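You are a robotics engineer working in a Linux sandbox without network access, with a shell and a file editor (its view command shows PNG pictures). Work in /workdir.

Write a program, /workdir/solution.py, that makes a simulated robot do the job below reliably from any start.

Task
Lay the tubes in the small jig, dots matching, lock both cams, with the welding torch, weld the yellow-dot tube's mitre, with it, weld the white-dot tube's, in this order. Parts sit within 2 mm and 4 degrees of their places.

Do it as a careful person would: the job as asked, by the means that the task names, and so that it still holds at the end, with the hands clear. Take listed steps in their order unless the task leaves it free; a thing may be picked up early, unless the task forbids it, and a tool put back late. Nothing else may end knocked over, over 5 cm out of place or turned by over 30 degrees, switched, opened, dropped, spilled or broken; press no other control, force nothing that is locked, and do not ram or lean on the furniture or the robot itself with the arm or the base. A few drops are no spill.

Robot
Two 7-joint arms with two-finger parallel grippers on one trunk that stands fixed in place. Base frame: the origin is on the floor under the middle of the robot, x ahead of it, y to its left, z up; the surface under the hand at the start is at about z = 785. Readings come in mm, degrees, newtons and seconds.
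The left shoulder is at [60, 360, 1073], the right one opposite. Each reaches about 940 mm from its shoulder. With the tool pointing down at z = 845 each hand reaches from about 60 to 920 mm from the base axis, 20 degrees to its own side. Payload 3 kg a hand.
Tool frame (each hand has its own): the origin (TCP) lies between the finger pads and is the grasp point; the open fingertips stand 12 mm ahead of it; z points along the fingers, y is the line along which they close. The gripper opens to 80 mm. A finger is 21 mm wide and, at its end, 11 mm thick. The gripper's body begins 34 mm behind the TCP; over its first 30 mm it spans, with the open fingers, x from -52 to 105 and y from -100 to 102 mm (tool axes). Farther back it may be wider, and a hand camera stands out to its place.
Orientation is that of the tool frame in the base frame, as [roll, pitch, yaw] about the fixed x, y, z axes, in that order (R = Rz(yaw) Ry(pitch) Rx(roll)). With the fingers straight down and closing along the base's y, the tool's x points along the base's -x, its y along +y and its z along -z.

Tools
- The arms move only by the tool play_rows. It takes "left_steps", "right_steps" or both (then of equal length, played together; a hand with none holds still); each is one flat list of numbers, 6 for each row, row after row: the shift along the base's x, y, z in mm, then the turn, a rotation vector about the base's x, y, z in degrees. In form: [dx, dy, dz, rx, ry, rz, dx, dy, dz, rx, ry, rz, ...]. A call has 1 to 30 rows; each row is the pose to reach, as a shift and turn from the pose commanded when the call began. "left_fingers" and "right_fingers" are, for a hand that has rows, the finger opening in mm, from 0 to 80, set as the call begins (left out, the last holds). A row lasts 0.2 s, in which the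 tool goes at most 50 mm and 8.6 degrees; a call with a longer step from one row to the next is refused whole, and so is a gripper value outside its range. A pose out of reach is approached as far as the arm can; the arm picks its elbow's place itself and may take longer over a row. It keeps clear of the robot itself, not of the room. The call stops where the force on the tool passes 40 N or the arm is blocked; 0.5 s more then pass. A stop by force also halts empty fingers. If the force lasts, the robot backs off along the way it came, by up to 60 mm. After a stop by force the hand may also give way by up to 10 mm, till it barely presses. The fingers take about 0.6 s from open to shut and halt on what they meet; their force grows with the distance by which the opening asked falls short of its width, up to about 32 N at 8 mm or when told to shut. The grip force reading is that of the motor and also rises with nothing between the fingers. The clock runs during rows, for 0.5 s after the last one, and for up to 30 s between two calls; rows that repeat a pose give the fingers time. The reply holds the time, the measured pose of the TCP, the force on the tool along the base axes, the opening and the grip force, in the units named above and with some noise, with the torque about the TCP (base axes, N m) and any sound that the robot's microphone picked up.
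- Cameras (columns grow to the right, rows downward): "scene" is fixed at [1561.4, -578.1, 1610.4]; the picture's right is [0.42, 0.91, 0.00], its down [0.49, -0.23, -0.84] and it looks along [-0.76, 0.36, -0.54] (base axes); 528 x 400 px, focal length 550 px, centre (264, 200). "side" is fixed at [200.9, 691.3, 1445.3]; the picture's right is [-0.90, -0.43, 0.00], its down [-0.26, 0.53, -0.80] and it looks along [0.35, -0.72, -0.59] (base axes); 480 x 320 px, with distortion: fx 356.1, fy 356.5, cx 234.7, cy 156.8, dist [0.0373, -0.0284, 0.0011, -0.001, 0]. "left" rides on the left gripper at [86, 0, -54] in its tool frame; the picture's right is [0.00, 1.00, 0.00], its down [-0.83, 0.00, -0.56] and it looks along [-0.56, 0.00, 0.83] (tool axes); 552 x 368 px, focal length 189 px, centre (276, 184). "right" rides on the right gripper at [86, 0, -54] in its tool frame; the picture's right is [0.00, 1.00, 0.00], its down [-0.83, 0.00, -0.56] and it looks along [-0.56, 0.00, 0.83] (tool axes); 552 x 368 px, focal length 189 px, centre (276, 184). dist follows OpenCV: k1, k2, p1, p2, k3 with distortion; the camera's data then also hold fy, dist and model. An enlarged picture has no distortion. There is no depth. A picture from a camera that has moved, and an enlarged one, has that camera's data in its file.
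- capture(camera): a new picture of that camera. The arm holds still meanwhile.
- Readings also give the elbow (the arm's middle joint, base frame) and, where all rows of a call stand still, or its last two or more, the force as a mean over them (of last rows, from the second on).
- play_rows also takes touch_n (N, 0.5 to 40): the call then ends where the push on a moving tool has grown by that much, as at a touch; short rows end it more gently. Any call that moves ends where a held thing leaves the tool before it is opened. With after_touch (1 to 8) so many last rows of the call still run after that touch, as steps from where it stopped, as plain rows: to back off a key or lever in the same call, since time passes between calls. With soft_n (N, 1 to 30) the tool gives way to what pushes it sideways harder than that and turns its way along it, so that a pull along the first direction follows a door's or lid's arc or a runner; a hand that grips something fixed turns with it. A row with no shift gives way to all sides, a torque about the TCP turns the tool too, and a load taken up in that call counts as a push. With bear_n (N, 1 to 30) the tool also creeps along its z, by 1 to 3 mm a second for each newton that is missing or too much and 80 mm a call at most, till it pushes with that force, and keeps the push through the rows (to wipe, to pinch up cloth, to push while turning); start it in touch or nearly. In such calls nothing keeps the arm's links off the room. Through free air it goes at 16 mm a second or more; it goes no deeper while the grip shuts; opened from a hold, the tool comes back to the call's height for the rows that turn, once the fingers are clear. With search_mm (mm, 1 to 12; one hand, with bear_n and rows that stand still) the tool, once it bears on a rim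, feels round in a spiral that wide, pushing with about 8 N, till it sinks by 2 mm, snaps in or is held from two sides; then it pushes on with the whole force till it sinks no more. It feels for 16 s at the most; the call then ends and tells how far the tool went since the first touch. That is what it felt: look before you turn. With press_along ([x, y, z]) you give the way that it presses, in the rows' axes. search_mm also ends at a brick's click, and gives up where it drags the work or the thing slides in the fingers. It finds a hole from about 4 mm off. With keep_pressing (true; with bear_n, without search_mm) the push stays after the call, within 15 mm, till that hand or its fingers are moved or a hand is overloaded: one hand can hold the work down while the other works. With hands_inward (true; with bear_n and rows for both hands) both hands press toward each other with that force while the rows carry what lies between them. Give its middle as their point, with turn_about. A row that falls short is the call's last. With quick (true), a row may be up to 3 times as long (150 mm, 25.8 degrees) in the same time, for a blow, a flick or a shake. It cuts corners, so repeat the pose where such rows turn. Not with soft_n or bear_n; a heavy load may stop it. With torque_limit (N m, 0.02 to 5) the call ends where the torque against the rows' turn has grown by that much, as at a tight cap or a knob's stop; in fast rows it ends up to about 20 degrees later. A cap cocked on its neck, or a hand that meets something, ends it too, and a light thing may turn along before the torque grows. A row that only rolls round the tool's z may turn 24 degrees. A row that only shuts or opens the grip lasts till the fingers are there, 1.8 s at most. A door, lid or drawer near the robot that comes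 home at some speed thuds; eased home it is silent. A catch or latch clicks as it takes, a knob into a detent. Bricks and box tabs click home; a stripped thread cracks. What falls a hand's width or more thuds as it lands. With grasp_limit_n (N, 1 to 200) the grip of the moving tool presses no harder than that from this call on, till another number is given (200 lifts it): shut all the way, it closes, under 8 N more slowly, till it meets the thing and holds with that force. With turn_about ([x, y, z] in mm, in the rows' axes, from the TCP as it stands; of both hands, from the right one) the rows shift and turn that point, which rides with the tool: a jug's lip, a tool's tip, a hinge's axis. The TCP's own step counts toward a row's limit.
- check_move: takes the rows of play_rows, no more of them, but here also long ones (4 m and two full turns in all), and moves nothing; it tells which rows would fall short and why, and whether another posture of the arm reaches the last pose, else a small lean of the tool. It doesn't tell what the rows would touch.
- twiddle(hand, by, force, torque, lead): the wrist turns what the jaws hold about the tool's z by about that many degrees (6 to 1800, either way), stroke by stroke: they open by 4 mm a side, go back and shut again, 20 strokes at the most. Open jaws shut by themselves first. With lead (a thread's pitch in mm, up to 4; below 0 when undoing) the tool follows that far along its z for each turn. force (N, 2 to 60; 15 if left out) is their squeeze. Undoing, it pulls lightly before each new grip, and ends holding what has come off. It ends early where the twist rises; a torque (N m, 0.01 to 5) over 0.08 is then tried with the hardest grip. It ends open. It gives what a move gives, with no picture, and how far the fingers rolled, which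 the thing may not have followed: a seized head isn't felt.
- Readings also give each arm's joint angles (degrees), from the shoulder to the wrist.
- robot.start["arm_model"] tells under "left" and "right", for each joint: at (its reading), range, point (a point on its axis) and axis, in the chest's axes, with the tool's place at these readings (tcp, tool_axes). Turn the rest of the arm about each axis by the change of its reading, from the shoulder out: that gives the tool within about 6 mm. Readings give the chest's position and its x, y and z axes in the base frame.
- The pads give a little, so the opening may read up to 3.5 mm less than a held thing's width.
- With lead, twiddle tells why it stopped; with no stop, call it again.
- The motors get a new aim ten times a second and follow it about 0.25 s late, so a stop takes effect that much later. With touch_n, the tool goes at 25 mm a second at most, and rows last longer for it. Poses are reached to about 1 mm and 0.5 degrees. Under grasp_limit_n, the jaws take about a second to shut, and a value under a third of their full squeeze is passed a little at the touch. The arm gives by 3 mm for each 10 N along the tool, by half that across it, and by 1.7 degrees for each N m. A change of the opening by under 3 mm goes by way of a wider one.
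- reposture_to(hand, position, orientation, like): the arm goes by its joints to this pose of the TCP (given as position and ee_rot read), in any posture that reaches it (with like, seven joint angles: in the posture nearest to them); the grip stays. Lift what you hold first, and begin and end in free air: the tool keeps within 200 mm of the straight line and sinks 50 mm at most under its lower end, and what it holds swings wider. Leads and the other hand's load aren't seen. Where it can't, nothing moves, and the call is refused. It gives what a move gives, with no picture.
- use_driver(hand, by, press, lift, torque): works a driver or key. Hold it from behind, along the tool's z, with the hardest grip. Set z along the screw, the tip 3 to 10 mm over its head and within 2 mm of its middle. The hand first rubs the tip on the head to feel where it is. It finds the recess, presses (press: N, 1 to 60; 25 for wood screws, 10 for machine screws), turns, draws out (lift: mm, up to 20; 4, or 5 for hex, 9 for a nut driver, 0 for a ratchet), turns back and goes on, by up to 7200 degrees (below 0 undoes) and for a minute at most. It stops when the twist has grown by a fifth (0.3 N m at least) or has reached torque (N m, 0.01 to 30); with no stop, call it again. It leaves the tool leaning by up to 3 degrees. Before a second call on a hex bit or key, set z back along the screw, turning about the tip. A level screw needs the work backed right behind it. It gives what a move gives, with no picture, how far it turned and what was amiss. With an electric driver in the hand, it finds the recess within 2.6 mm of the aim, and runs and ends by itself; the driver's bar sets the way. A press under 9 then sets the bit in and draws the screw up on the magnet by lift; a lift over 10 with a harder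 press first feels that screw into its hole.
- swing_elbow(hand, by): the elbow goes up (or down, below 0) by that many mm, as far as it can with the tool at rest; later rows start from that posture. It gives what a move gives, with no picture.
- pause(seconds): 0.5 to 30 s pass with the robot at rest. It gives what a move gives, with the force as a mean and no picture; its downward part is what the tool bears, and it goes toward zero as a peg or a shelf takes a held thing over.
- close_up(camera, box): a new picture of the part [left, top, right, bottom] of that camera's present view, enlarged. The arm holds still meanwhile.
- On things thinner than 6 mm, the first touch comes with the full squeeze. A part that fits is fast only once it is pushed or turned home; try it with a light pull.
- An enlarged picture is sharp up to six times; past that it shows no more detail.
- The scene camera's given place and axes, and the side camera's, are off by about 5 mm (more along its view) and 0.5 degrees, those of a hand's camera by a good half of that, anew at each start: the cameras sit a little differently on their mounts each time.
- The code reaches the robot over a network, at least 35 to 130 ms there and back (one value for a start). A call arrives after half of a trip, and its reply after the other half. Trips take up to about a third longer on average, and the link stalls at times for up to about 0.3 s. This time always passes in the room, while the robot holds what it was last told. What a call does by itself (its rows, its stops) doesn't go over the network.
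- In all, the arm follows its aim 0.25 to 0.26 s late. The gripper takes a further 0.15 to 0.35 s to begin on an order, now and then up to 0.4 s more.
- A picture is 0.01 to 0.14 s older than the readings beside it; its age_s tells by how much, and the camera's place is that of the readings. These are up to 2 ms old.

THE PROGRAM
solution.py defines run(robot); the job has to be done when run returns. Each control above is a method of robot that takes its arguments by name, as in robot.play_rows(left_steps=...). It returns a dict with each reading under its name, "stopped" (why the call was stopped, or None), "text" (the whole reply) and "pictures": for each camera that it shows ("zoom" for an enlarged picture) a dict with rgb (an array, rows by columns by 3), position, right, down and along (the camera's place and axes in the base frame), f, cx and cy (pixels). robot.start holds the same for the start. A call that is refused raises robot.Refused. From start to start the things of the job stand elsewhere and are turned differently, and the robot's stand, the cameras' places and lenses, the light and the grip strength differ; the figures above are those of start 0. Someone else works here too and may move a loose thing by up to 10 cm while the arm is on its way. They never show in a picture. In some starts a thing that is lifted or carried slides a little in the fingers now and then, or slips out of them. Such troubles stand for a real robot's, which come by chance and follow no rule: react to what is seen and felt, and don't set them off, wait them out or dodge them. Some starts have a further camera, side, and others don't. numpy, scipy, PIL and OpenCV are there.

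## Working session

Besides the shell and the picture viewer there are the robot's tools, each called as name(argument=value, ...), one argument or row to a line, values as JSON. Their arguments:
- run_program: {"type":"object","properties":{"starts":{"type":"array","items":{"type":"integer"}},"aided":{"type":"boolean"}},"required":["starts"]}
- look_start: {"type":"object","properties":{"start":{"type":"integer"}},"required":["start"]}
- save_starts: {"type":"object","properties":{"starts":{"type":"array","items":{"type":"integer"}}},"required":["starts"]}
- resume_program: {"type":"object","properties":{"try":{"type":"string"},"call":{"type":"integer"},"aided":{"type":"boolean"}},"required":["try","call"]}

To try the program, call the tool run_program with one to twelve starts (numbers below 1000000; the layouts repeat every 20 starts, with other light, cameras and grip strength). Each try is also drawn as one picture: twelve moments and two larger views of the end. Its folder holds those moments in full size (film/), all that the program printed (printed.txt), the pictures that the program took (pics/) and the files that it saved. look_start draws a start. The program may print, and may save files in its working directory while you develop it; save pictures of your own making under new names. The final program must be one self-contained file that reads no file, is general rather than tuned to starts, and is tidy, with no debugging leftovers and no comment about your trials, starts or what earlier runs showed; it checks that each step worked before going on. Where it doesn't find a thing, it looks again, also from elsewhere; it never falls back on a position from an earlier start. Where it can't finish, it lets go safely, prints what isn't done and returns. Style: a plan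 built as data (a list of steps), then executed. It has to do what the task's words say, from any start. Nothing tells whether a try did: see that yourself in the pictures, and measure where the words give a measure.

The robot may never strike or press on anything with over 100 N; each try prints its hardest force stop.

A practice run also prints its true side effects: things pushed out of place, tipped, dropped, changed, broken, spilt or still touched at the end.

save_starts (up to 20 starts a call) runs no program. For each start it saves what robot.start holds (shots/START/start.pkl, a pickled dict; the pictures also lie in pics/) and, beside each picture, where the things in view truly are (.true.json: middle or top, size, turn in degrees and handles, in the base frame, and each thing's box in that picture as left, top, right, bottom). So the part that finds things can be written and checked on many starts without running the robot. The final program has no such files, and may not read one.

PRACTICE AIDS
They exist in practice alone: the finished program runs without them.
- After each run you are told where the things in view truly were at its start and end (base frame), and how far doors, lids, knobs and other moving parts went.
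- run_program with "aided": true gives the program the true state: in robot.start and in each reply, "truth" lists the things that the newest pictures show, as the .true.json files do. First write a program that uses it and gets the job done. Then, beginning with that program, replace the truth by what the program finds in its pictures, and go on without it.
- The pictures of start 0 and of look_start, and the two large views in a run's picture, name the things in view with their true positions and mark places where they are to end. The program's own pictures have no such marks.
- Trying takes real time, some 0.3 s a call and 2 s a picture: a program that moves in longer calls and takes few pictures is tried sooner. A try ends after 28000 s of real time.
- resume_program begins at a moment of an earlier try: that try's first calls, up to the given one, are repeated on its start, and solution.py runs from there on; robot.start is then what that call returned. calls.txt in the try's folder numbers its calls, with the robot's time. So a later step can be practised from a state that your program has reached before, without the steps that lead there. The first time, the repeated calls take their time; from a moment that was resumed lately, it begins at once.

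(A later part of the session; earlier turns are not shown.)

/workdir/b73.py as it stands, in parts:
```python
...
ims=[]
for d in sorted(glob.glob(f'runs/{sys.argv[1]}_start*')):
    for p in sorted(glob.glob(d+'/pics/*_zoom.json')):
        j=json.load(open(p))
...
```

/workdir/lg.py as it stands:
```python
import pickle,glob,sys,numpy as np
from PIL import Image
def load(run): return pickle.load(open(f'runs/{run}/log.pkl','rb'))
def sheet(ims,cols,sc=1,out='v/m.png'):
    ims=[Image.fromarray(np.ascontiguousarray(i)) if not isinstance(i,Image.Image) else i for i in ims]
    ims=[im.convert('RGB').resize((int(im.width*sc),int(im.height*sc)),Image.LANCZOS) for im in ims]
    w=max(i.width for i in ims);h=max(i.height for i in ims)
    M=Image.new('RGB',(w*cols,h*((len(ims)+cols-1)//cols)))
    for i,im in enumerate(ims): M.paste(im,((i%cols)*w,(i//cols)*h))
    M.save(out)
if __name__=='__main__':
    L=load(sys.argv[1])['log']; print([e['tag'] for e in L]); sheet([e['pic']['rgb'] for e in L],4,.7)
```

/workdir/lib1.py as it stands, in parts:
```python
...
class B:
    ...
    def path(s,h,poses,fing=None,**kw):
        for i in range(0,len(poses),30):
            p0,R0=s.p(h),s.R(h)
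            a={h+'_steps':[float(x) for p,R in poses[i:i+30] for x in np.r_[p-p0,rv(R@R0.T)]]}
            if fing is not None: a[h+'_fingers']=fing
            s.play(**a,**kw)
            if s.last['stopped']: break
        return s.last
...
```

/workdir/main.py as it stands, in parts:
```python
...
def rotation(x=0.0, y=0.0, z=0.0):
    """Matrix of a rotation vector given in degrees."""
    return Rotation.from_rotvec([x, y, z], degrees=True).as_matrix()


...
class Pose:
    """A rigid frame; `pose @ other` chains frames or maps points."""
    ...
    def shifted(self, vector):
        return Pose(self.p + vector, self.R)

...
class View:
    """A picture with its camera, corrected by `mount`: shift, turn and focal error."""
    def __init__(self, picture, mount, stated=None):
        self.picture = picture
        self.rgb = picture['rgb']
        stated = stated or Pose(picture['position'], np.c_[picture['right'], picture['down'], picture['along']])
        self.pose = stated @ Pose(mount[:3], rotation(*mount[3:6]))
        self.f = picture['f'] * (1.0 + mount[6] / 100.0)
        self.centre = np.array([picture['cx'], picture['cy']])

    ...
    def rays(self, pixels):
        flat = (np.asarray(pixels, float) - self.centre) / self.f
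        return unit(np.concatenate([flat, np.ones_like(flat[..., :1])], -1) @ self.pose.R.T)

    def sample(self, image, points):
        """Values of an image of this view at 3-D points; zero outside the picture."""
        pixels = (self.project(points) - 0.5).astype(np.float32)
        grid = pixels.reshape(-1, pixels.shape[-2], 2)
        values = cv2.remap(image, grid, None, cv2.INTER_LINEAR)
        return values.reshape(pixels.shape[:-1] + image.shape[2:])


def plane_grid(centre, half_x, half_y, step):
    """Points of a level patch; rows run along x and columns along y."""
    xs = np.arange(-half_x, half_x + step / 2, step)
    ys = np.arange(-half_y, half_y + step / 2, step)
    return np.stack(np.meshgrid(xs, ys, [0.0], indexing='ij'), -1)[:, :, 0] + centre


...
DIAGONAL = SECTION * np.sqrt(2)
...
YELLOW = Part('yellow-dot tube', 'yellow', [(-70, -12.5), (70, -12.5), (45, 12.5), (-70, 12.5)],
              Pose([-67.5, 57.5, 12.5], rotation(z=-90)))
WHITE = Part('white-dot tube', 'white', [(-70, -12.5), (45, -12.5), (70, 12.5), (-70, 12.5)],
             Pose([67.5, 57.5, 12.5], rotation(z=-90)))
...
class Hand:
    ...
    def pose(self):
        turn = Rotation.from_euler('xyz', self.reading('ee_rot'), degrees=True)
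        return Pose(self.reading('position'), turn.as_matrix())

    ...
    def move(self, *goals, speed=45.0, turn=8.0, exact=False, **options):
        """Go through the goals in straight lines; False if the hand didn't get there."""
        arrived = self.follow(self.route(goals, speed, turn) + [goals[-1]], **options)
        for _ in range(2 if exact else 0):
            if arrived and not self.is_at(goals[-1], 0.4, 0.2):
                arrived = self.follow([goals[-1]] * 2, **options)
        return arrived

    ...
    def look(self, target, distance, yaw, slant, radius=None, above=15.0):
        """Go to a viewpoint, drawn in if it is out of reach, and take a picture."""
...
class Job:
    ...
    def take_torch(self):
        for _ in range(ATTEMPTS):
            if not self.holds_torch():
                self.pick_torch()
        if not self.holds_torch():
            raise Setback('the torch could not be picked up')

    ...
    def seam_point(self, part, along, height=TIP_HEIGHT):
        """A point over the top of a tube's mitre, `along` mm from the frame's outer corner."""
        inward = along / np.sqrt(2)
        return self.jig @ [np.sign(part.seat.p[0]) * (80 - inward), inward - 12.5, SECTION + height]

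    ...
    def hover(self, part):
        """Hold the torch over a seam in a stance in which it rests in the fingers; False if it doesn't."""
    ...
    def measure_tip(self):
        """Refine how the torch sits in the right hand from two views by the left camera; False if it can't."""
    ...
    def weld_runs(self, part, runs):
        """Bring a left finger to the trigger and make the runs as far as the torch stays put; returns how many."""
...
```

```bash
cd /workdir; awk '{printf "%s:%s:%s ", $1,$2,substr($4,1,5)}' runs/073_start336/calls.txt | fold -w 220 | sed -n 11,22p; sed -n 464,536p solution.py
```

```text
9:264.7:pause 150:265.8:pause 151:266.8:pause 152:266.8:captu 153:270.6:play_ 154:271.7:pause 155:271.7:close 156:274.9:play_ 157:275.9:pause 158:276.0:close 159:277.0:pause 160:277.1:captu 161:280.0:play_ 162:281.6:play
_ 163:283.9:repos 164:286.6:play_ 165:289.2:play_ 166:290.2:pause 167:290.2:captu 168:293.1:play_ 169:294.1:pause 170:294.1:captu 171:300.9:play_ 172:302.0:pause 173:302.0:captu 174:303.0:play_ 175:306.6:play_ 176:307.5:
play_ 177:310.2:repos 178:314.2:play_ 179:316.7:play_ 180:317.8:pause 181:317.8:close 182:320.2:play_ 183:321.2:pause 184:321.3:close 185:323.2:play_ 186:324.3:pause 187:324.3:captu 188:327.8:play_ 189:328.9:pause 190:32
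9.0:captu 191:330.1:pause 192:331.1:pause 193:332.1:pause 194:333.2:pause 195:334.2:pause 196:335.3:pause 197:336.3:pause 198:336.4:captu 199:337.8:play_ 200:338.8:pause 201:338.9:captu 202:340.0:pause 203:341.0:pause 20
4:342.1:pause 205:343.1:pause 206:344.1:pause 207:345.2:pause 208:346.2:pause 209:346.3:captu 210:348.7:play_ 211:349.7:pause 212:349.8:close 213:352.9:play_ 214:353.9:pause 215:354.0:close 216:355.1:pause 217:355.1:capt
u 218:358.1:play_ 219:359.8:play_ 220:362.1:repos 221:364.9:play_ 222:367.4:play_ 223:368.4:pause 224:368.5:captu 225:371.3:play_ 226:372.3:pause 227:372.4:captu 228:374.6:play_ 229:375.7:pause 230:375.7:captu 231:377.1:
play_ 232:378.1:play_ 233:381.4:play_ 234:382.4:play_ 235:385.1:repos 236:389.1:play_ 237:391.6:play_ 238:392.6:pause 239:392.7:close 240:394.7:play_ 241:395.7:pause 242:395.7:captu 243:399.1:play_ 244:400.1:pause 245:40
0.2:captu 246:401.3:pause 247:402.3:pause 248:403.4:pause 249:404.4:pause 250:405.4:pause 251:406.5:pause 252:407.5:pause 253:407.6:captu 254:411.0:play_ 255:412.0:pause 256:412.1:close 257:415.2:play_ 258:416.3:pause 25
9:416.3:close 260:417.4:pause 261:417.4:captu 262:420.3:play_ 263:422.1:play_ 264:424.7:repos 265:427.2:play_ 266:429.9:play_ 267:431.0:pause 268:431.0:captu 269:433.9:play_ 270:434.9:pause 271:434.9:captu 272:437.2:play
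_ 273:438.2:pause 274:438.2:captu 275:444.9:play_ 276:445.9:pause 277:446.0:captu 278:450.4:play_ 279:451.5:pause 280:451.5:captu 281:453.7:play_ 282:454.8:pause 283:454.8:captu 284:457.8:play_ 285:458.7:play_ 286:462.0:
play_ 287:463.0:play_ 288:465.8:repos 289:469.8:play_ 290:472.3:play_ 291:473.4:pause 292:473.4:close 293:475.4:play_ 294:480.1:play_ 295:485.3:play_ 296:490.4:play_ 297:495.6:play_ 298:501.3:play_ 299:503.9:play_ 300:50
6.0:play_ 301:508.8:play_ 302:509.8:pause 303:509.8:close 304:512.4:play_ 305:514.5:play_         pose, quality = fit([Edges(view, 1.2)], part.shape, pose, (0.7, 0.5, 0, 0, 0, 0.5))
        return pose if quality > 0.45 else None
    guess = guess.shifted(dot - guess @ DOT_IN_PART)
    pose, quality = fit([Edges(view, 1.2)], part.shape, guess, (0, 0, 0, 0, 0, 1.5))
    return pose if quality > 0.25 else None


# ---------------------------------------------------------------- the torch

class Rods:
    """Round bodies, each a chain of (x, y, radius) in the plane z = 0, with rims that show as edges."""

    def __init__(self, chains, rims=(), spacing=3.0):
        rows = []
        for chain in chains:
            for start, end in zip(np.array(chain[:-1]), np.array(chain[1:])):
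                length = norm(end[:2] - start[:2])
                count = max(1, round(length / spacing))
                rows += [np.r_[start + (end - start) * (k + 0.5) / count, (end - start) / length]
                         for k in range(count)]
        x, y, self.radii, dx, dy, self.tapers = np.array(rows).T
        self.centres, self.axes = np.c_[x, y, 0 * x], np.c_[dx, dy, 0 * x]
        rows = []
        for (x, y, radius), facing in rims:
            axis = np.r_[facing, 0.0]
            for angle in range(0, 360, 20):
                spoke = rotation(*(unit(axis) * angle))[:, 2]
                rows.append(([x, y, 0] + radius * spoke, np.cross(unit(axis), spoke), spoke, axis))
        self.rims = np.moveaxis(np.array(rows), 1, 0)

    def outline(self, eye):
        """Points and directions of the silhouette and the rims as they show from `eye`."""
        sight = eye - self.centres
        side = np.cross(self.axes, sight)
        offside = np.linalg.norm(side, axis=1, keepdims=True)
        toward = np.cross(side, self.axes) / offside
        lean = np.clip((self.radii + self.tapers * (sight * self.axes).sum(1))[:, None] / offside, -1, 1)
        normals = [lean * toward + sign * np.sqrt(1 - lean ** 2) * side / offside for sign in (1, -1)]
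        points, tangents, spokes, ends = self.rims
        sight = unit(eye - points)
        shown = np.maximum((sight * spokes).sum(1), (sight * ends).sum(1)) > 0.1
        return (np.vstack([self.centres + n * self.radii[:, None] for n in normals] + [points[shown]]),
                np.vstack([self.axes + n * self.tapers[:, None] for n in normals] + [tangents[shown]]))


# The torch's frame: the origin is the handle's middle, x points to the cable, y to the trigger.
BEND = 50.0
NOZZLE_AXIS = rotation(z=-BEND) @ [-1.0, 0.0, 0.0]
WIRE_TIP = np.array([-254.6, 84.7, 0.0])
HANDLE_RADIUS = 18.5
SCREW = np.array([-59.7, 0.0, -HANDLE_RADIUS])
SCREW_RADIUS = 2.3


def on_nozzle(behind_tip, radius):
    return (*(WIRE_TIP - behind_tip * NOZZLE_AXIS)[:2], radius)


HANDLE_RODS = [[(-85, 0, 10.5), (-76, 0, 16), (-45, 0, 18), (-25, 0, 16.3), (45, 0, 16.6), (62, 0, 18)],
               [(-62, 26, 4.3), (-16, 26, 4.3)], [(-97, 0, 9.3), (-85, 0, 9.3)]]
HANDLE_RIMS = [((-97, 0, 9.3), (-1, 0)), ((-85, 0, 9.5), (1e-3, 0)), ((-14, 26, 3.5), (1, 0))]
NECK_ROD = ([(-98, 0, 6.8)]
            + [(-166 - 38 * np.sin(a), 38 - 38 * np.cos(a), 6.8) for a in np.radians(np.arange(0, 51, 10))]
            + [on_nozzle(70, 6.8)])
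NOZZLE_ROD = [on_nozzle(63, 9.5), on_nozzle(26.8, 9.5), on_nozzle(10.8, 7)]
NOZZLE_RIMS = [(on_nozzle(10.8, 7), NOZZLE_AXIS[:2]), (on_nozzle(64.3, 9.5), 1e-3 * NOZZLE_AXIS[:2])]
HANDLE = Rods(HANDLE_RODS, HANDLE_RIMS)
TORCH = Rods(HANDLE_RODS + [NECK_ROD, NOZZLE_ROD], HANDLE_RIMS + NOZZLE_RIMS)
SWAN_NECK = Rods([NECK_ROD[1:], NOZZLE_ROD], NOZZLE_RIMS)
NOZZLE = Rods([NOZZLE_ROD], NOZZLE_RIMS, spacing=1.5)
TRIGGER_MIDDLE = np.array([-40.0, 25.0, 0.0])
```

```bash
cd /workdir; for f in t34.py t35.py t61.py lw.py wv.py; do echo "#### $f"; cat $f; done; ls -t *.py | head -20; cat build.sh; ls src
```

```text
#### t34.py
from dev import *
import sys,os
C=pickle.load(open('beads.pkl','rb')) if os.path.exists('beads.pkl') else {}
for r in sorted(glob.glob('runs/'+sys.argv[1])):
    if not os.path.exists(r+'/log.pkl'): continue
    D=pickle.load(open(r+'/log.pkl','rb'))
    for e in D['log']:
        if 'bare_str' in e['tag'] or 'extra' in e['tag']:
            x='x'+e['tag'].split(':')[-1] if 'extra' in e['tag'] else ''
            C['%s/%s%s%d%s'%(r[6:8],r.split('start')[1],e['tag'][5],e['n'],x)]={k:e[k] for k in('pic','mount','jig','tag')}
    del D
pickle.dump(C,open('beads.pkl','wb')); print(len(C))
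#### t35.py
from dev import *
import sys,re
C=pickle.load(open('beads.pkl','rb')); k=float(sys.argv[2]); ims=[]
for key,e in C.items():
    if not re.search(sys.argv[1],key): continue
    v=View(e['pic'],e['mount']); J=Pose(*e['jig']); sx=-1 if 'yellow' in e['tag'] else 1
    g=J@Pose([67.5*sx,0,25.5],rotation(z=90 if sx<0 else 180)@rotation(z=45))@plane_grid([0,0,0],7.5,22,k)
    im=v.sample(v.rgb,g).astype(np.float32); lo,hi=np.percentile(im,[1,99.5]); im=np.clip((im-lo)/(hi-lo)*255,0,255).astype(np.uint8); h,w=im.shape[:2]
    for a in np.r_[np.arange(0,36,5),35.36]:
        x=int(w/2+(17.68-a)/k); cv2.line(im,(x,h-8),(x,h),(0,255,0),1)
    cv2.putText(im,key,(2,14),0,.5,(0,255,0),2); ims.append(im)
sheet(ims,int(1650/ims[0].shape[1]),1)
#### t61.py
from dev import *
from main import TORCH_GRIP,TRIGGER_SPOT,FINGER_IN_TOOL,Pose
import sys,os
for r in sorted(glob.glob('runs/'+sys.argv[1])):
    if not os.path.exists(r+'/log.pkl'): continue
    D=pickle.load(open(r+'/log.pkl','rb')); out=[]; last=None
    for e in D['log']:
        if 'line_up' in e['tag']:
            L,R,H=Pose(*e['left']),Pose(*e['right']),Pose(*e['held'])
            torch=H.shifted([0,-(H@TORCH_GRIP.p)[1],0]); spot=R@torch@TRIGGER_SPOT
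            d=spot.inverse@(L@FINGER_IN_TOOL).p
            if last is None or e['n']-last>8: out.append('\n   '+e['tag'][5]+str(e['n']))
            last=e['n']; out.append('%.1f'%-d[1])
    print(r[5:],*out); del D
#### lw.py
import sys,re
run,a,b=sys.argv[1],int(sys.argv[2]),int(sys.argv[3]); on=False
for l in open(f'runs/{run}/log.txt'):
    t=l.strip(); m=re.match(r'#(\d+)',t)
    if m: on=a<=int(m.group(1))<=b
    if on and not t.startswith('> track_torch') and not re.match(r'#\d+ pic',t):
        t=re.sub(r'(\.\d)0\b',r'\1',t); t=re.sub(r' +',' ',t)
        if '-q' not in sys.argv: t=re.sub(r' q \([^)]*\)','',t)
        print(t[:260])
#### wv.py
import glob,re,sys
for r in sorted(glob.glob('runs/'+sys.argv[1])):
    out=[]; n=0
    for l in open(r+'/log.txt'):
        t=re.sub(r' +',' ',l.strip()); m=re.match(r'#(\d+)',t)
        if m: n=int(m.group(1))
        if t.startswith('> weld:'): out.append('\n  '+t[2:]+'#%d'%n)
        if not out: continue
        if t.startswith('< mean_torque'): out.append('Ty'+t.split('[')[1].split()[1])
        for k,a in [('hover','H'),('measure_tip','M'),('line_up','L'),('face_torch','F'),('weld_runs','W')]:
            if t.startswith('< '+k) and 'False' in t: out.append(a+'!%d'%n)
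        if t.startswith('< measure_tip True'): out.append('M(tw %s)'%t.split('[')[-1].split()[1])
        for k,a in [('square_torch','SQ'),('put_torch_back','BACK'),('pick_torch','PICK'),('weld_run','RUN')]:
            if t.startswith('> '+k) and not t.startswith('> weld_runs'): out.append(a+'%d'%n)
        if t.startswith('< bare_str'): out.append(t[t.index('('):])
        if 'weld_run' not in t and '!!' in t and 'click' not in t: out.append('['+t[t.index('!!')+3:][:50]+']')
    print(r[5:],*out)
b73.py
solution.py
main.py
t61.py
t62.py
x18.py
x17.py
t60.py
x16.py
x15.py
x14.py
hook.py
t57.py
t56.py
t55.py
t54.py
xs.py
t53.py
t52.py
t51.py
#!/bin/bash
cd /workdir; cat src/[a-h]_*.py > main.py; cat main.py hook.py "$@" > solution.py; python3 -c "import solution"
a_core.py
b_dots.py
c_shapes.py
d_parts.py
e_torch.py
f_jig.py
g_arms.py
h_job.py
```

```bash
cd /workdir; cat > b74.py <<'E'
import sys,glob,json,os,re
import numpy as np, cv2
from PIL import Image
from lg import sheet
from main import *
LAY={0:(615,10),1:(465,10),2:(515,-40),3:(665,-40),6:(665,-40),4:(665,60),9:(665,60),5:(615,60),15:(615,60),7:(565,10),8:(565,10),10:(665,110),11:(515,-40),17:(515,-40),12:(515,10),13:(565,110),16:(565,110),18:(565,110),14:(565,-40),19:(615,110)}
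k=0.085; ims=[]
for d in sorted(glob.glob(f'runs/{sys.argv[1]}')):
    s=int(d.split('start')[1]); jx,py=LAY[s%20]
    for p in sorted(glob.glob(d+'/pics/*_zoom.json')):
        j=json.load(open(p))
        if not(j['f']>900 and j['position'][2]<1010): continue
        j['rgb']=np.array(Image.open(p[:-5]+'.png').convert('RGB'))
        v=View(j,np.zeros(7)); sx=-1 if j['position'][0]<jx else 1
        key='%d%s%s'%(s,'y' if sx<0 else 'w',os.path.basename(p)[:3])
        if len(sys.argv)>2 and not re.search(sys.argv[2],key): continue
        # centre on the picture's middle ray at the seam's height
        ray=v.rays([276,184]); c=v.pose.p+ray*(820.5-v.pose.p[2])/ray[2]
        g=Pose(c,rotation(z=90 if sx<0 else 180)@rotation(z=45))@plane_grid([0,0,0],8,23,k)
        im=v.sample(v.rgb,g).astype(np.float32); lo,hi=np.percentile(im,[1,99.5]); im=np.clip((im-lo)/(hi-lo)*255,0,255).astype(np.uint8)
        cv2.putText(im,key,(2,14),0,.5,(0,255,0),2); ims.append(im)
sheet(ims,3,1)
E
python b74.py '073*' y
```

```text
(no output)
```

View /workdir/v/m.png

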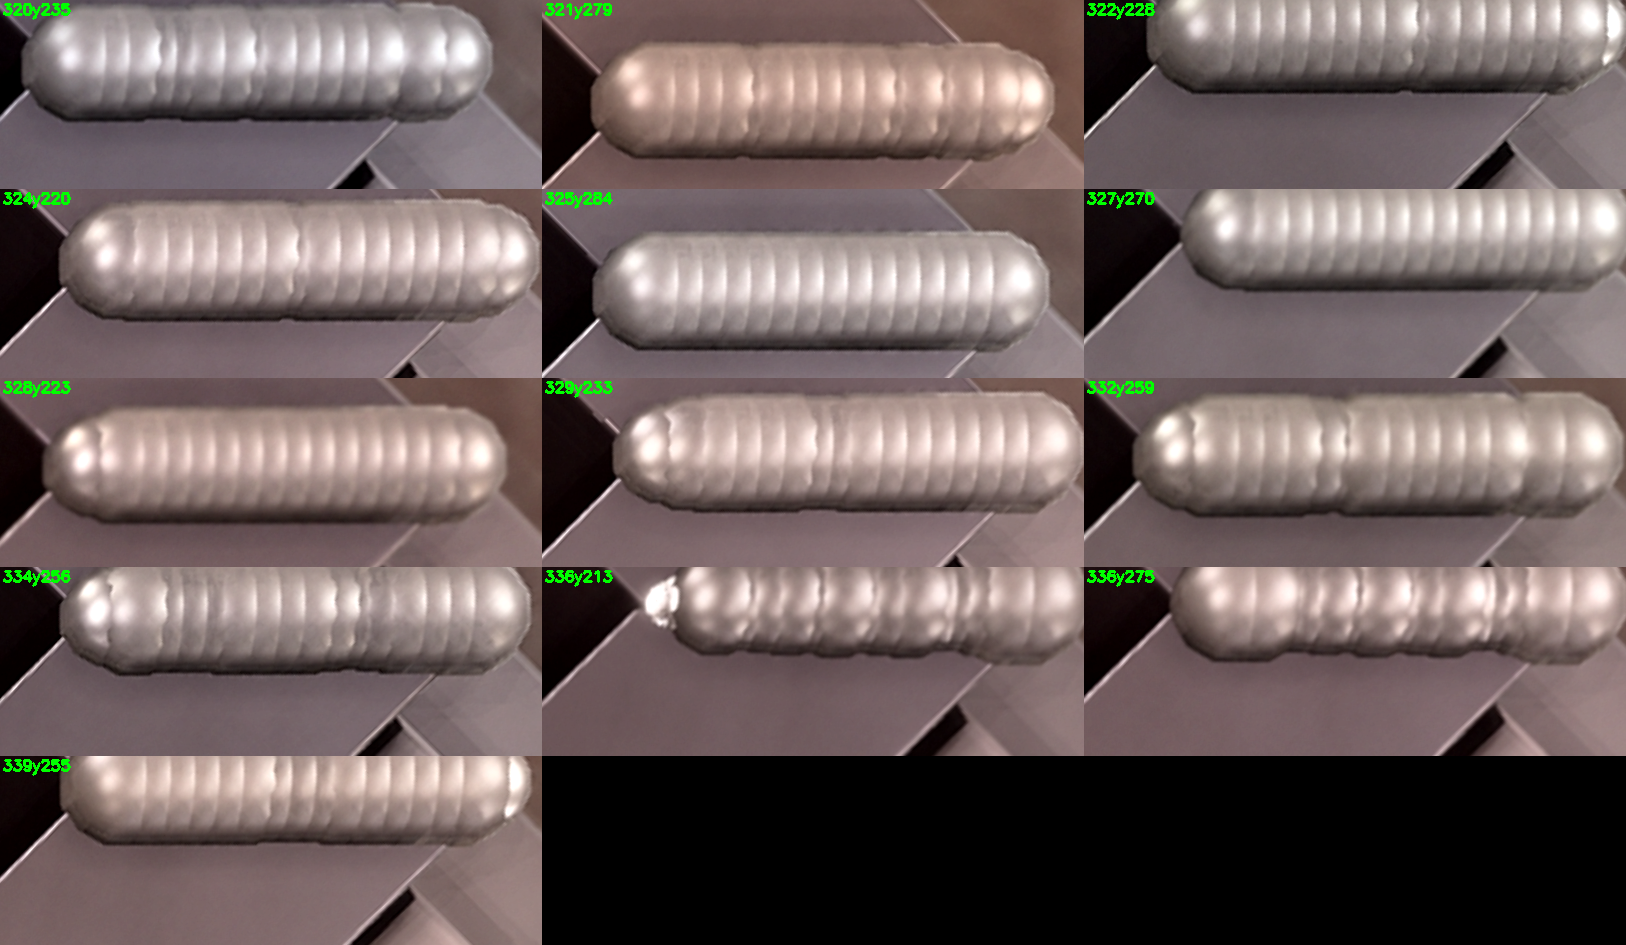

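```bash
cd /workdir; for f in xs.py x14.py x15.py x16.py x17.py x18.py; do echo "#### $f"; cat $f; done; echo "#### hook"; cat hook.py; ls old | tr '\n' ' '; grep -h "^FIRST_RUN\|^FILLING_RUN\|^SEAM_\|^WELD_" old/*.py runs/0[3-7]*/solution.py | sort | uniq -c
```

```text
#### xs.py
_SN=[]
def snap(job,label):
    rob=job.rig.robot.r; T=job.right.mean_torque(3)
    S=rob.capture(camera='scene')['pictures']['scene']; v=View(S,np.zeros(7))
    c=v.project(np.array([660,-260,1050.])); 
    box=[int(max(c[0]-130,0)),int(max(c[1]-110,0))]; box+=[box[0]+240,box[1]+260]
    a=cv2.resize(S['rgb'][box[1]:box[3],box[0]:box[2]],(330,357),interpolation=cv2.INTER_CUBIC)
    b=rob.capture(camera='left')['pictures']['left']['rgb'][:300,110:440]
    job.track_torch()
    im=np.vstack([a,b]).copy(); cv2.putText(im,label,(2,14),0,.5,(0,255,0),2); cv2.putText(im,'%s tw%.0f'%(np.round(T,2),job.twist),(2,32),0,.5,(255,255,0),2)
    _SN.append(im); print(label,np.round(T,2),'twist %.1f'%job.twist,job.right.pose.p,job.right.reading('joint angles'))
    n=5; ims=_SN+[0*im]*(-len(_SN)%n)
    cv2.imwrite('snaps.png',np.vstack([np.hstack(ims[i:i+n]) for i in range(0,len(ims),n)])[...,::-1])
def watch(job):
    job.left.move(viewpoint(np.array([640,-290,1020.]),480,-50,80,15))
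def lift(job,stages,n=29):
    h=job.right; rest=h.pose@TORCH_GRIP.inverse; job.torch_in_hand=TORCH_GRIP.inverse
    place,heading=h.pose.p,rest.yaw
    S=np.array([(0,0,heading,0,0)]+[(r,f,heading if hd is None else hd,p,ro) for r,f,hd,p,ro in stages],float)
    d=np.r_[0,np.cumsum(np.maximum(np.hypot(*np.diff(S[:,:2],axis=0).T)/22,np.linalg.norm(np.diff(S[:,2:],axis=0),axis=1)/6))]
    t=np.linspace(0,1,n+1)[1:]; t=0.5*t+0.5*t*t*(3-2*t)
    P=np.array([np.interp(t*d[-1],d,c) for c in S.T]).T
    rows=[Pose(place+[0,0,r]-f*rest.R[:,0],torch_turn(hd,p,ro)@TORCH_GRIP.R) for r,f,hd,p,ro in P]
    print('rows',d[-1],h.follow(rows+rows[-1:]))
def after(job):
    snap(job,'lifted')
    for part in (YELLOW,):
        job.right.move(job.tool_for(job.seam_point(part,17,60),job.stance_turn(PLAIN_STANCE)),speed=25,turn=5); snap(job,part.colour)
def lift2(job,stages):
    h=job.right; rest=h.pose@TORCH_GRIP.inverse; job.torch_in_hand=TORCH_GRIP.inverse
    place,heading=h.pose.p,rest.yaw
    path=[Pose(place+[0,0,r],torch_turn(heading+s*(14-heading),p,ro)@TORCH_GRIP.R) for r,s,p,ro in stages]
    h.move(*path,speed=22,turn=6)
#### x14.py
def dev(job):
    full=(1.0,DIAGONAL-1.0,2.0)
    for part,series in ((YELLOW,[[FIRST_RUN,full],[full],[full],[full],[full,full]]),(WHITE,[[FIRST_RUN,full,full,full],[FIRST_RUN],[FIRST_RUN]])):
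        _ST['stack'].append('weld:'+part.colour)
        for runs in series:
            for _ in range(3):
                job.take_torch()
                made=job.hover(part) and job.measure_tip() and job.weld_runs(part,runs)
                print(part.colour,len(runs),made)
                if made: job.bare_stretches(part); break
        _ST['stack'].pop()
#### x15.py
_wr=Job.weld_run
def _wr2(self,part,start,spots,step=None):
    if step is not None: return _wr(self,part,start,spots,step)
    shifts=[self.seam_point(part,s)-self.seam_point(part,start) for s in spots]
    self.guide_torch(shifts,[self.trigger_depth+2]+[self.trigger_depth]*(len(spots)-2)+[0.0],self.left.pose)
Job.weld_run=_wr2
def dev(job):
    s=[6.5]
    while s[-1]<32.5: s.append(s[-1]+0.2/(0.067+(s[-1]-6.5)/26*0.183))
    print(np.round(s,1))
    tack=lambda a,n:(a,[a]*(n+1))
    for part,runs in ((YELLOW,[tack(4.0,3),tack(13.5,5),tack(23,8),tack(32,12)]),(WHITE,[FIRST_RUN,(6.5,s+[s[-1]])])):
        _ST['stack'].append('weld:'+part.colour)
        for _ in range(3):
            job.take_torch()
            made=job.hover(part) and job.measure_tip() and job.weld_runs(part,runs)
            print(part.colour,len(runs),made)
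            runs=runs[int(made):]
            if not runs: break
        job.bare_stretches(part)
        _ST['stack'].append('extra:%s:5'%part.colour); job.left.look(job.seam_point(part,DIAGONAL/2,0.5),200,-90,10,radius=30); _ST['stack'].pop()
        job.left.move(job.left.pose.shifted([0,150,80]))
        _ST['stack'].pop()
#### x16.py
def dev(job):
    F=FILLING_RUN
    for part,sets in ((YELLOW,[[F]*3,[F]*2]),(WHITE,[[FIRST_RUN,F],[F],[F]])):
        _ST['stack'].append('weld:'+part.colour)
        for runs in sets:
            for _ in range(3):
                job.take_torch()
                made=job.hover(part) and job.measure_tip() and job.weld_runs(part,runs)
                print(part.colour,len(runs),made)
                runs=runs[int(made):]
                if not runs: break
            _ST['stack'].append('extra:%s:5'%part.colour); job.left.look(job.seam_point(part,DIAGONAL/2,0.5),200,-90,15,radius=30); _ST['stack'].pop()
            job.left.move(job.left.pose.shifted([0,150,80]))
        _ST['stack'].pop()
#### x17.py
def _al(job,part):
    a=job.seam_point(part,0); u=unit(job.seam_point(part,10)-a); d=job.tip-a
    return np.round([d@u, np.cross(u,d)[2], d[2]+TIP_HEIGHT],2)
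def dev(job):
    part=YELLOW
    print('start',_al(job,part),job.right.mean_torque(3))
    job.left.move(job.left.pose @ Pose([0, 3, 0])); job.back_away()
    print('free',_al(job,part),job.right.mean_torque(3))
    _ST['stack'].append('tipview')
    for yaw,slant in ((-90,60),(-45,60)):
        job.left.look(job.seam_point(part,2,2),260,yaw,slant,radius=25,above=0)
    _ST['stack'].pop()
    u=unit(job.seam_point(part,10)-job.seam_point(part,0))
    for k in range(4):
        p=job.right.pose
        job.right.follow([p.shifted(u*1.19*j) for j in (0,1,2,3)])
        print('along',_al(job,part),job.right.mean_torque(3))
    for k in range(7):
        p=job.right.pose
        job.right.follow([p.raised(-0.5),p.raised(-1.0),p.raised(-1.0)])
        print('down',_al(job,part),np.round(job.right.pose.p,1),job.right.mean_torque(3),job.right.reading('wrist_force'))
    job.right.move(job.right.pose.raised(30))
#### x18.py
def _al(job,part):
    a=job.seam_point(part,0); u=unit(job.seam_point(part,10)-a); d=job.tip-a
    return np.round([d@u, np.cross(u,d)[2], d[2]+TIP_HEIGHT],2)
def _push(job):
    return round(-(job.trigger_pose(0,job.left.pose.R).inverse@job.left.pose.p)[1],1)
def _ang(job):
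    r=job.rig.robot.capture(camera='right')
    return [{k:v for k,v in t.items() if k not in('centre','size','box','name','handles')} for t in r.get('truth') or [] if 'trigger' in t['name']]
def dev(job):
    for part in (YELLOW,WHITE):
        _ST['stack'].append('weld:'+part.colour)
        job.take_torch()
        print(job.hover(part) and job.measure_tip())
        job.right.move(job.tool_for(job.seam_point(part,10,30),job.right.pose.R),speed=10)
        rest=job.trigger_pose(0)
        job.face_torch(rest,TRIGGER_OPENING); job.left.feel_toward(rest,5,step=5)
        home=job.right.pose; base=job.trigger_pose(0,job.left.pose.R)
        for k in range(4):
            for push in (1.0,10.0):
                job.rig.play({job.right:[home]*4,job.left:[base@Pose([0,-push,0])]*4})
                print(part.colour,'air',push,_push(job),_al(job,part),job.left.reading('wrist_force'),'click' in job.rig.readings['text'])
        job.left.follow([base]*2)
        if part is YELLOW:
            for along,push in ((4,5.8),(13,6.6),(22,7.4),(31,8.2)):
                job.line_up(part,along)
                job.left.follow([job.trigger_pose(push,job.left.pose.R)]*2)
                print('tack',along,push,_push(job),_al(job,part),job.left.reading('wrist_force'),'click' in job.rig.readings['text'],_ang(job))
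                job.left.follow([job.trigger_pose(0,job.left.pose.R)]*2)
                print('   off','click' in job.rig.readings['text'])
        job.left.move(job.left.pose @ Pose([0, 3, 0])); job.back_away()
        job.right.move(job.right.pose.raised(30), job.right.pose.shifted([0, -170, 50]), speed=20)
        if part is YELLOW:
            _ST['stack'].append('extra:%s:5'%part.colour); job.left.look(job.seam_point(part,DIAGONAL/2,0.5),200,-90,15,radius=30); _ST['stack'].pop()
            job.left.move(job.left.pose.shifted([0,150,80]))
        _ST['stack'].pop()
#### hook


# ======== development hooks ========
import pickle as _pk, sys as _sys, functools as _ft, time as _time
np.set_printoptions(precision=2,suppress=True,linewidth=200)
_STATES=[]; _LOG=[]; _ST={'stack':[]}
def _w(*a):
    with open('log.txt','a') as f: f.write(' '*len(_ST['stack'])+' '.join(_fmt(x) for x in a)+'\n')
def _fmt(x):
    if isinstance(x,Pose): return '<%s %s>'%(np.round(x.p,1),np.round(Rotation.from_matrix(x.R).as_euler('xyz',degrees=True),1))
    if isinstance(x,(tuple,list)): return '('+' '.join(_fmt(y) for y in x)+')'
    if isinstance(x,(float,np.floating)): return '%.2f'%x
    if isinstance(x,Part): return x.colour
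    if isinstance(x,Cam): return x.colour+'cam'
    if isinstance(x,(View,Job,dict)): return '.'
    return str(x)
class _Spy:
    def __init__(s,r): s.r=r; s.start=dict(r.start); s.Refused=r.Refused; s.n=0; s.last=r.start
    def __getattr__(s,k):
        def f(**a):
            s.n+=1
            _STATES.append((s.n-1,_freeze(_ST['job'])))
            try: r=getattr(s.r,k)(**a)
            except s.r.Refused as e: _w('REFUSED',k,str(e)); raise
            if k in('capture','close_up'):
                P=r['pictures'][a['camera'] if k=='capture' else 'zoom']; job=_ST['job']
                _LOG.append(dict(tag='/'.join(_ST['stack']),n=s.n,hand=a['camera'],pic=P,truth=r.get('truth'),mount=getattr(job,a['camera']).mount,jig=job.jig and (job.jig.p,job.jig.R),
                    left=(job.left.pose.p,job.left.pose.R),right=(job.right.pose.p,job.right.pose.R),held=job.torch_in_hand and (job.torch_in_hand.p,job.torch_in_hand.R)))
                _ST['T']={t['name']:t for t in r.get('truth') or []}
                _w('#%d pic %d'%(s.n,len(_LOG)-1),a['camera'])
                if _ST['stack'][-1:] and _ST['stack'][-1].startswith('survey'): _ST.setdefault('TT',{}).update(_ST['T'])
            else:
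                s.last=r
                ex=[l for l in r['text'].split('\n') if not any(l.startswith(q) for q in('clock','left_','right_','chest','left joints','right joints','stops so'))]
                if k!='pause' or ex:
                    hs=[h for h in('left','right') if h+'_steps' in a or a.get('hand')==h]
                    _w('#%d'%s.n,r['clock'],k[:4],*[(h[0],len(a.get(h+'_steps',[]))//6,r[h+'_position'],'F',r[h+'_wrist_force'],'T',np.array(r[h+'_ft_torque'])@Rotation.from_euler('xyz',r[h+'_ee_rot'],degrees=True).as_matrix(),'gap',r[h+'_finger_gap'],'q',[int(x) for x in r[h+'_joint angles']]) for h in hs],'!!' if ex else '',*ex)
            return r
        return f
def _trace(f,name):
    @_ft.wraps(f)
    def g(*a,**k):
        lab=name+''.join(':'+x.colour for x in a if isinstance(x,(Part,Cam)))
        _w('>',lab); _ST['stack'].append(lab)
        try: r=f(*a,**k)
        finally: _ST['stack'].pop()
        ex=_ST['job'].torch_in_hand if 'track' in name or 'tip' in name else None
        _w('<',lab,r,*(['tip in hand',ex@WIRE_TIP,ex] if ex else [])); return r
    return g
_SKIP={'torch_stayed','stance_turn','tool_for','guide_torch','tip','holds_part','holds_torch','torch_at','seam_point','trigger_pose','lifting_path','park','twist','room','other_parts'}
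_orig={}
for _k,_v in list(vars(Job).items()):
    if callable(_v) and not _k.startswith('_') and _k not in _SKIP: _orig[_v]=_trace(_v,_k); setattr(Job,_k,_orig[_v])
PLAN=[(t,_orig.get(f,f),*a) for t,f,*a in PLAN]
def _show(name):
    f=globals()[name]
    def g(*a,**k):
        r=f(*a,**k); _w('  =',name,r)
        if name in('search_fallen','search_part'):
            t=_ST.get('TT',{}).get({'red':'mitred bar'}.get(a[1].colour,a[1].name))
            if t and r: _w('   true',a[1].colour,'err',r.p-t['centre'],'tilt %.0f/%.0f'%(np.degrees(np.arccos(min(r.R[2,2],1))),t['tilt']),'q',match([Edges(v,1.2) for v in a[0]],a[1].shape,r))
            elif t and name=='search_fallen': _w('   true MISSED',t['centre'],t['tilt'])
        return r
    globals()[name]=g
for _k in('search_jig','calibrate','cable_across','search_part','search_fallen','sight_part','search_torch','cam_angle'): _show(_k)
Hand.mean_torque=_trace(Hand.mean_torque,'mean_torque')
_init=Job.__init__
def _init2(s,robot): _ST['job']=s; _init(s,robot)
Job.__init__=_init2
_run=run
def run(robot):
    t=_time.time()
    try: _run(_Spy(robot))
    finally: _pk.dump(dict(log=_LOG,states=_STATES),open('log.pkl','wb')); _w('real s',_time.time()-t)
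def _thaw(v):
    if isinstance(v,tuple) and len(v)==2 and getattr(v[1],'shape',0)==(3,3): return Pose(*v)
    if isinstance(v,set): return {p for p in PARTS if p.colour in v}
    if isinstance(v,dict): return {{p.colour:p for p in (BAR,YELLOW,WHITE)}.get(k,k):_thaw(x) for k,x in v.items()}
    return v
def _fr(v):
    if isinstance(v,Pose): return (v.p,v.R)
    if isinstance(v,set): return {k.colour for k in v}
    if isinstance(v,dict): return {getattr(k,'colour',k):_fr(x) for k,x in v.items()}
    return v
def _freeze(job):
    st={k:_fr(v) for k,v in vars(job).items() if k not in('rig','left','right') and not callable(v)}
    st['mounts']={h:getattr(job,h).mount for h in('left','right')}; return st
e2.py e3.py e5.py final_073.py lib0.py o1.py s2.py s3.py s4.py src_022 src_024 src_026 src_028 src_032 src_037 src_040 src_041 src_045 src_047 src_048 src_063 src_069 tab.py      31 FILLING_RUN = (1.5, DIAGONAL - 1.5, 3.0, 0)
      1 FILLING_RUN = (2.5, DIAGONAL - 2.0, 3.0, 0)
     16 FILLING_RUN = (6.5, DIAGONAL - 6.5, 2.0)
     32 FIRST_RUN = (1.0, DIAGONAL - 1.0, *FULL_PACE)
     16 FIRST_RUN = (1.0, DIAGONAL - 1.0, WELD_STEP)
     14 SEAM_LENGTH = SECTION * np.sqrt(2)
     14 SEAM_MARGIN = 1.2
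     24 SEAM_START, SEAM_END = 0.5, DIAGONAL - 2.0
     33 SEAM_START, SEAM_END = 1.0, DIAGONAL - 1.0
     52 WELD_RUNS = [(1.0, DIAGONAL - 1.0, WELD_STEP), (6.5, DIAGONAL - 6.5, 2.0)]
     68 WELD_STEP = (DIAGONAL - 2.0) / (MAX_ROWS - 2)
     57 WELD_STEP = (SEAM_END - SEAM_START) / (MAX_ROWS - 2)
     14 WELD_STEP = (SEAM_LENGTH - 2 * SEAM_MARGIN) / (MAX_ROWS - 2)
```

```bash
cd /workdir; python wv.py '072*'
```

```text
072_start277 
  weld:yellow#220 Ty-0.07 Ty-0.03 M(tw -0.5) RUN268 RUN274 () 
  weld:white#284 Ty-0.02 M(tw -0.6) RUN318 RUN327 () BACK337
072_start278 
  weld:yellow#140 Ty-0.04 M(tw 2.1) RUN177 RUN183 () 
  weld:white#193 Ty-0. Ty-0.06 M(tw 1.9) RUN235 RUN244 () BACK254
072_start283 
  weld:yellow#195 Ty-0.09 Ty-0.05 M(tw 2.5) RUN237 RUN246 () 
  weld:white#256 Ty-0.07 M(tw 1.) RUN293 RUN308 () BACK318
072_start284 
  weld:yellow#148 Ty-0.01 Ty-0. Ty-0.01 M(tw 9.8) RUN204 RUN210 () 
  weld:white#220 Ty0.03 Ty0.01 Ty0.03 M(tw 9.7) RUN276 RUN282 () BACK292
072_start286 
  weld:yellow#155 Ty-0.02 Ty-0.04 Ty-0.05 M(tw -3.1) RUN211 RUN217 () 
  weld:white#227 Ty-0.01 Ty-0.01 Ty-0.02 M(tw -3.2) RUN280 RUN286 () BACK296 [stopped in row 26 (right hand): the force on the t]
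072_start290 
  weld:yellow#142 Ty-0.02 Ty-0.04 M(tw 0.5) RUN184 RUN193 () 
  weld:white#203 Ty-0.02 Ty-0.01 Ty-0.02 M(tw -0.) RUN262 RUN268 () BACK278
072_start301 
  weld:yellow#158 Ty-0.06 M(tw 3.6) RUN189 RUN204 () 
  weld:white#214 Ty-0.07 Ty-0.06 M(tw 3.7) RUN259 RUN268 () BACK278
072_start309 
  weld:yellow#242 Ty0.11 Ty0.08 Ty0.1 M!285 Ty0.1 Ty0.09 Ty0.1 M(tw -2.8) L!335 BACK340 [stopped in row 21 (right hand): the force on the t] PICK347 Ty0.03 SQ374 Ty-0. Ty-0.01 M(tw -5.7) RUN422 L!428 () Ty-0.03 M(tw -5.9) RUN468 () 
  weld:white#478 Ty-0.01 Ty0.01 Ty0.02 M(tw -6.2) RUN537 RUN546 () BACK556
```

```bash
cd /workdir; grep -l "_thaw\|states" *.py *.sh | tr '\n' ' '; ls *.sh; for f in $(ls *.sh); do echo "## $f"; cat $f; done; cat mkres.py res.py 2>/dev/null | head -50
```

```text
hook.py rebuild.py res.py build.sh
## build.sh
#!/bin/bash
cd /workdir; cat src/[a-h]_*.py > main.py; cat main.py hook.py "$@" > solution.py; python3 -c "import solution"
#!/usr/bin/env python3
"""res.py RUN CALL extra.py : build solution.py that restores the job's state at that call and runs dev(job)"""
import sys,pickle,subprocess,numpy as np
run,call,extra=sys.argv[1],int(sys.argv[2]),sys.argv[3]
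D=pickle.load(open(f'/workdir/runs/{run}/log.pkl','rb'))
if 'states' in D:
    st=[s for n,s in D['states'] if n<=call][-1]
else:
    L=[e for e in D['log'] if e['n']<=call+2]
    st=dict(jig=L[-1]['jig'],torch_in_hand=L[-1]['held'],mounts={e['hand']:e['mount'] for e in L},torch_rest=(np.array([621.9,-248.5,803.5]),np.array([[.795,.606,0],[.606,-.795,0],[0,0,-1.]])))
open('/tmp/res_extra.py','w').write(f'''
_STATE=_pk.loads({pickle.dumps(st,0)!r})
def _resume(robot):
    job=Job(robot); robot.n={call}
    for k,v in _STATE.items():
        if k=='mounts':
            for h,m in v.items(): getattr(job,h).mount=m
        else: setattr(job,k,_thaw(v))
    dev(job)
_run=_resume
'''+open(extra).read())
subprocess.run(['/workdir/build.sh','/tmp/res_extra.py'])
```

```bash
cd /workdir; cat > x19.py <<'E'
def dev(job):
    tack=lambda a,d:(a,a+d*0.1,d*0.1,3)
    for part,runs in ((YELLOW,[tack(-1.5,1),tack(DIAGONAL+1.5,1)]),(WHITE,[tack(-3.5,1),tack(DIAGONAL+3.5,1)])):
        _ST['stack'].append('weld:'+part.colour)
        for _ in range(3):
            job.take_torch()
            made=job.hover(part) and job.measure_tip() and job.weld_runs(part,runs)
            print(part.colour,len(runs),made)
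            runs=runs[int(made):]
            if not runs: break
        _ST['stack'].append('extra:%s:5'%part.colour); job.left.look(job.seam_point(part,DIAGONAL/2,0.5),200,-90,15,radius=36); _ST['stack'].pop()
        job.left.move(job.left.pose.shifted([0,150,80]))
        _ST['stack'].pop()
E
python res.py 072_start290 142 x19.py; grep -n "^ *#14[0-4]\|> weld" runs/072_start290/log.txt | cut -c1-120 | head; sed -n 140,145p runs/072_start290/calls.txt
```

```text
232:  #140 242.50 play (r 4 (664.50 -235.40 801.40) F (0.20 -0.20 -0.90) T [-0.03  0.01 -0.05] gap 34.60 q (-1 35 12 111
233:  #141 248.80 play (r 29 (664.20 -235.60 1008.60) F (-0.30 -0.10 -7.50) T [-0.02  0.08  0.09] gap 34.60 q (-26 31 32
234:  #142 255.20 play (r 29 (664.60 -234.40 1131.60) F (0.20 0.10 -6.00) T [-0.03  0.04  0.32] gap 34.60 q (-44 33 45 9
237:> weld:yellow
242:   #144 pic 28 right
276: > weld_runs:yellow
293:  > weld_run:yellow
309:  > weld_run:yellow
326:> weld:white
376: > weld_runs:white
140 242.5 s play_rows
141 248.8 s play_rows
142 255.2 s play_rows
143 256.2 s pause
144 256.3 s capture
145 259.9 s play_rows
```

resume_program(
  try="072_start290",
  call=142,
)

```text
start 290: the program ran to its end; ended at 411 s after 111 calls; force stops 0; side effects: none; picture: runs/074_start290/film.png
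truly, at the start (base frame, mm): mitred bar middle [603.0, 272.0, 797.0], turned 104.0 degrees; yellow-dot tube middle [582.0, 437.0, 797.0], turned -164.0 degrees; white-dot tube middle [591.0, 357.0, 797.0], turned -170.0 degrees; welding torch middle [631.0, -312.0, 802.0], turned 3.0 degrees; yellow cam lever middle [610.0, 110.0, 811.0], turned to 90.0 degrees (shut 0.0, open 90.0); torch trigger middle [640.0, -292.0, 802.0], turned to -0.0 degrees (shut 0.0, open 8.0); white cam lever middle [720.0, 110.0, 811.0], turned to 90.0 degrees (shut 0.0, open 90.0); angle bracket middle [837.0, 0.0, 804.0], turned -90.0 degrees; fillet base plate middle [820.0, 0.0, 787.0], turned -90.0 degrees
truly, at the end (base frame, mm): mitred bar middle [665.0, -38.0, 807.0], turned -90.0 degrees; yellow-dot tube middle [598.0, 20.0, 807.0], turned -90.0 degrees; white-dot tube middle [732.0, 20.0, 807.0], turned -90.0 degrees; welding torch middle [760.0, -201.0, 1063.0], turned 4.0 degrees; torch trigger middle [760.0, -202.0, 1085.0], turned to -0.0 degrees (shut 0.0, open 8.0); white cam lever middle [733.0, 122.0, 811.0], turned to -0.0 degrees (shut 0.0, open 90.0); gas nozzle middle [705.0, -197.0, 904.0], turned 4.0 degrees; yellow cam lever middle [597.0, 122.0, 811.0], turned to -0.0 degrees (shut 0.0, open 90.0); channel offcut middle [860.0, 129.0, 810.0], turned -90.0 degrees; angle bracket middle [837.0, 0.0, 804.0], turned -90.0 degrees; channel offcut middle [860.0, 206.0, 810.0], turned -92.0 degrees; fillet base plate middle [820.0, 0.0, 787.0], turned -90.0 degrees; torch cable middle [1021.0, -334.0, 1025.0]; near frame rail middle [996.0, 42.0, 869.0], turned -90.0 degrees; near clamp handle middle [1051.0, -231.0, 950.0], turned to -0.0 degrees (shut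 0.0, open 60.0); near clamp arm middle [1019.0, -231.0, 900.0], turned to 1.3 degrees (shut 0.0, open 85.0)
truly, parts that move: yellow cam lever turns from 0 (shut) to 90 (open) degrees: 90 at the start, -0 to 90 on the way, -0 at the end; torch trigger turns from 0 (shut) to 8 (open) degrees: -0 at the start, -0 to -0 on the way, -0 at the end; white cam lever turns from 0 (shut) to 90 (open) degrees: 90 at the start, -0 to 90 on the way, -0 at the end; near clamp arm turns from 0 (shut) to 85 (open) degrees: 1.3 at the start, 1.3 to 1.3 on the way, 1.3 at the end; near clamp handle turns from 0 (shut) to 60 (open) degrees: -0 at the start, -0 to -0 on the way, -0 at the end; first ram pusher slides from 0 (shut) to 25 (open) mm: 21.7 at the start, 21.7 to 21.7 on the way, 21.7 at the end
yellow 2 2
white 2 2
```

```bash
cd /workdir; cp main.py solution.py; python - <<'E'
import pickle
from lg import sheet
D=pickle.load(open('runs/074_start290/log.pkl','rb'))
sheet([e['pic']['rgb'] for e in D['log'] if 'extra' in e['tag']],2,1.4)
E
```

```text
(no output)
```

View /workdir/v/m.png

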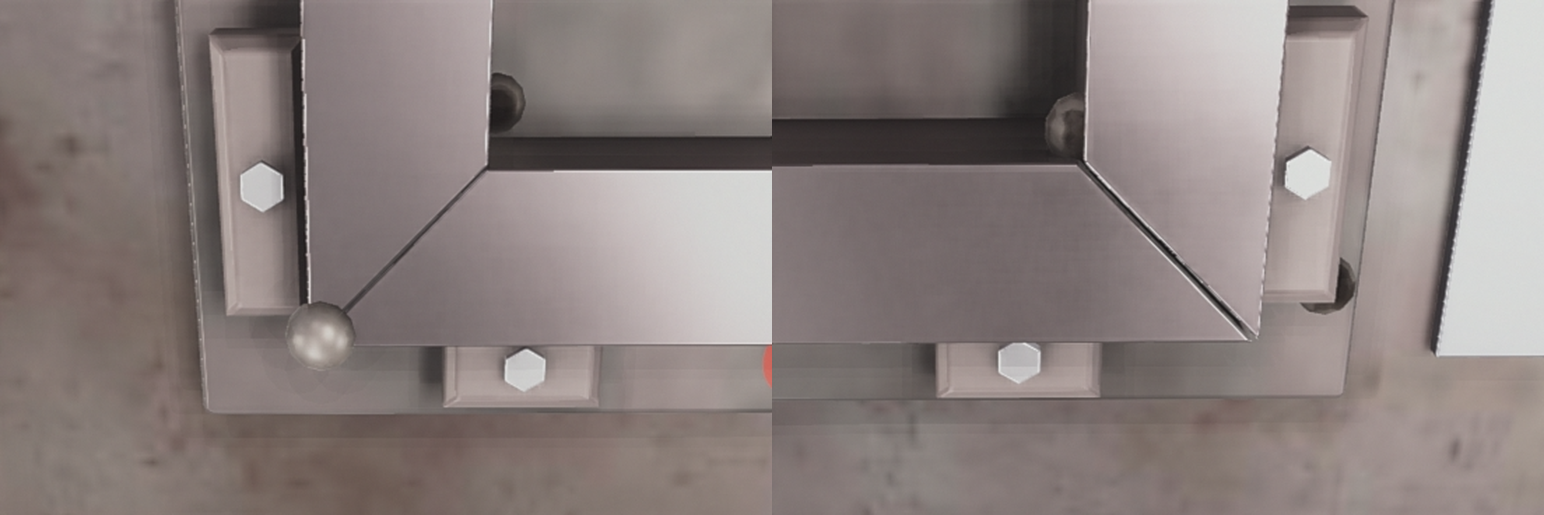

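```bash
cd /workdir; ls runs/073_start322/film; python - <<'E'
from PIL import Image
import glob
for p in sorted(glob.glob('runs/073_start322/film/*.png')): print(p,Image.open(p).size)
E
cat > x20.py <<'E'
def _inspect(robot):
    job=Job(robot); jx,py=JIGXY
    job.jig=Pose([jx,py-147.5,795.])
    _ST['stack'].append('extra:all:5')
    for sx in (-1,1):
        job.left.look(job.jig@[sx*58,12,12],215,-90+sx*28,14,radius=44)
    _ST['stack'].pop()
_run=_inspect
E
tail -3 runs/073_start322/calls.txt
```

```text
00_0s.png
01_30s.png
02_50s.png
03_78s.png
04_102s.png
05_132s.png
06_157s.png
07_204s.png
08_258s.png
09_327s.png
10_385s.png
11_467s.png
runs/073_start322/film/00_0s.png (640, 400)
runs/073_start322/film/01_30s.png (640, 400)
runs/073_start322/film/02_50s.png (640, 400)
runs/073_start322/film/03_78s.png (640, 400)
runs/073_start322/film/04_102s.png (640, 400)
runs/073_start322/film/05_132s.png (640, 400)
runs/073_start322/film/06_157s.png (640, 400)
runs/073_start322/film/07_204s.png (640, 400)
runs/073_start322/film/08_258s.png (640, 400)
runs/073_start322/film/09_327s.png (640, 400)
runs/073_start322/film/10_385s.png (640, 400)
runs/073_start322/film/11_467s.png (640, 400)
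263 462.7 s close_up
264 465.0 s play_rows
265 467.0 s play_rows
```

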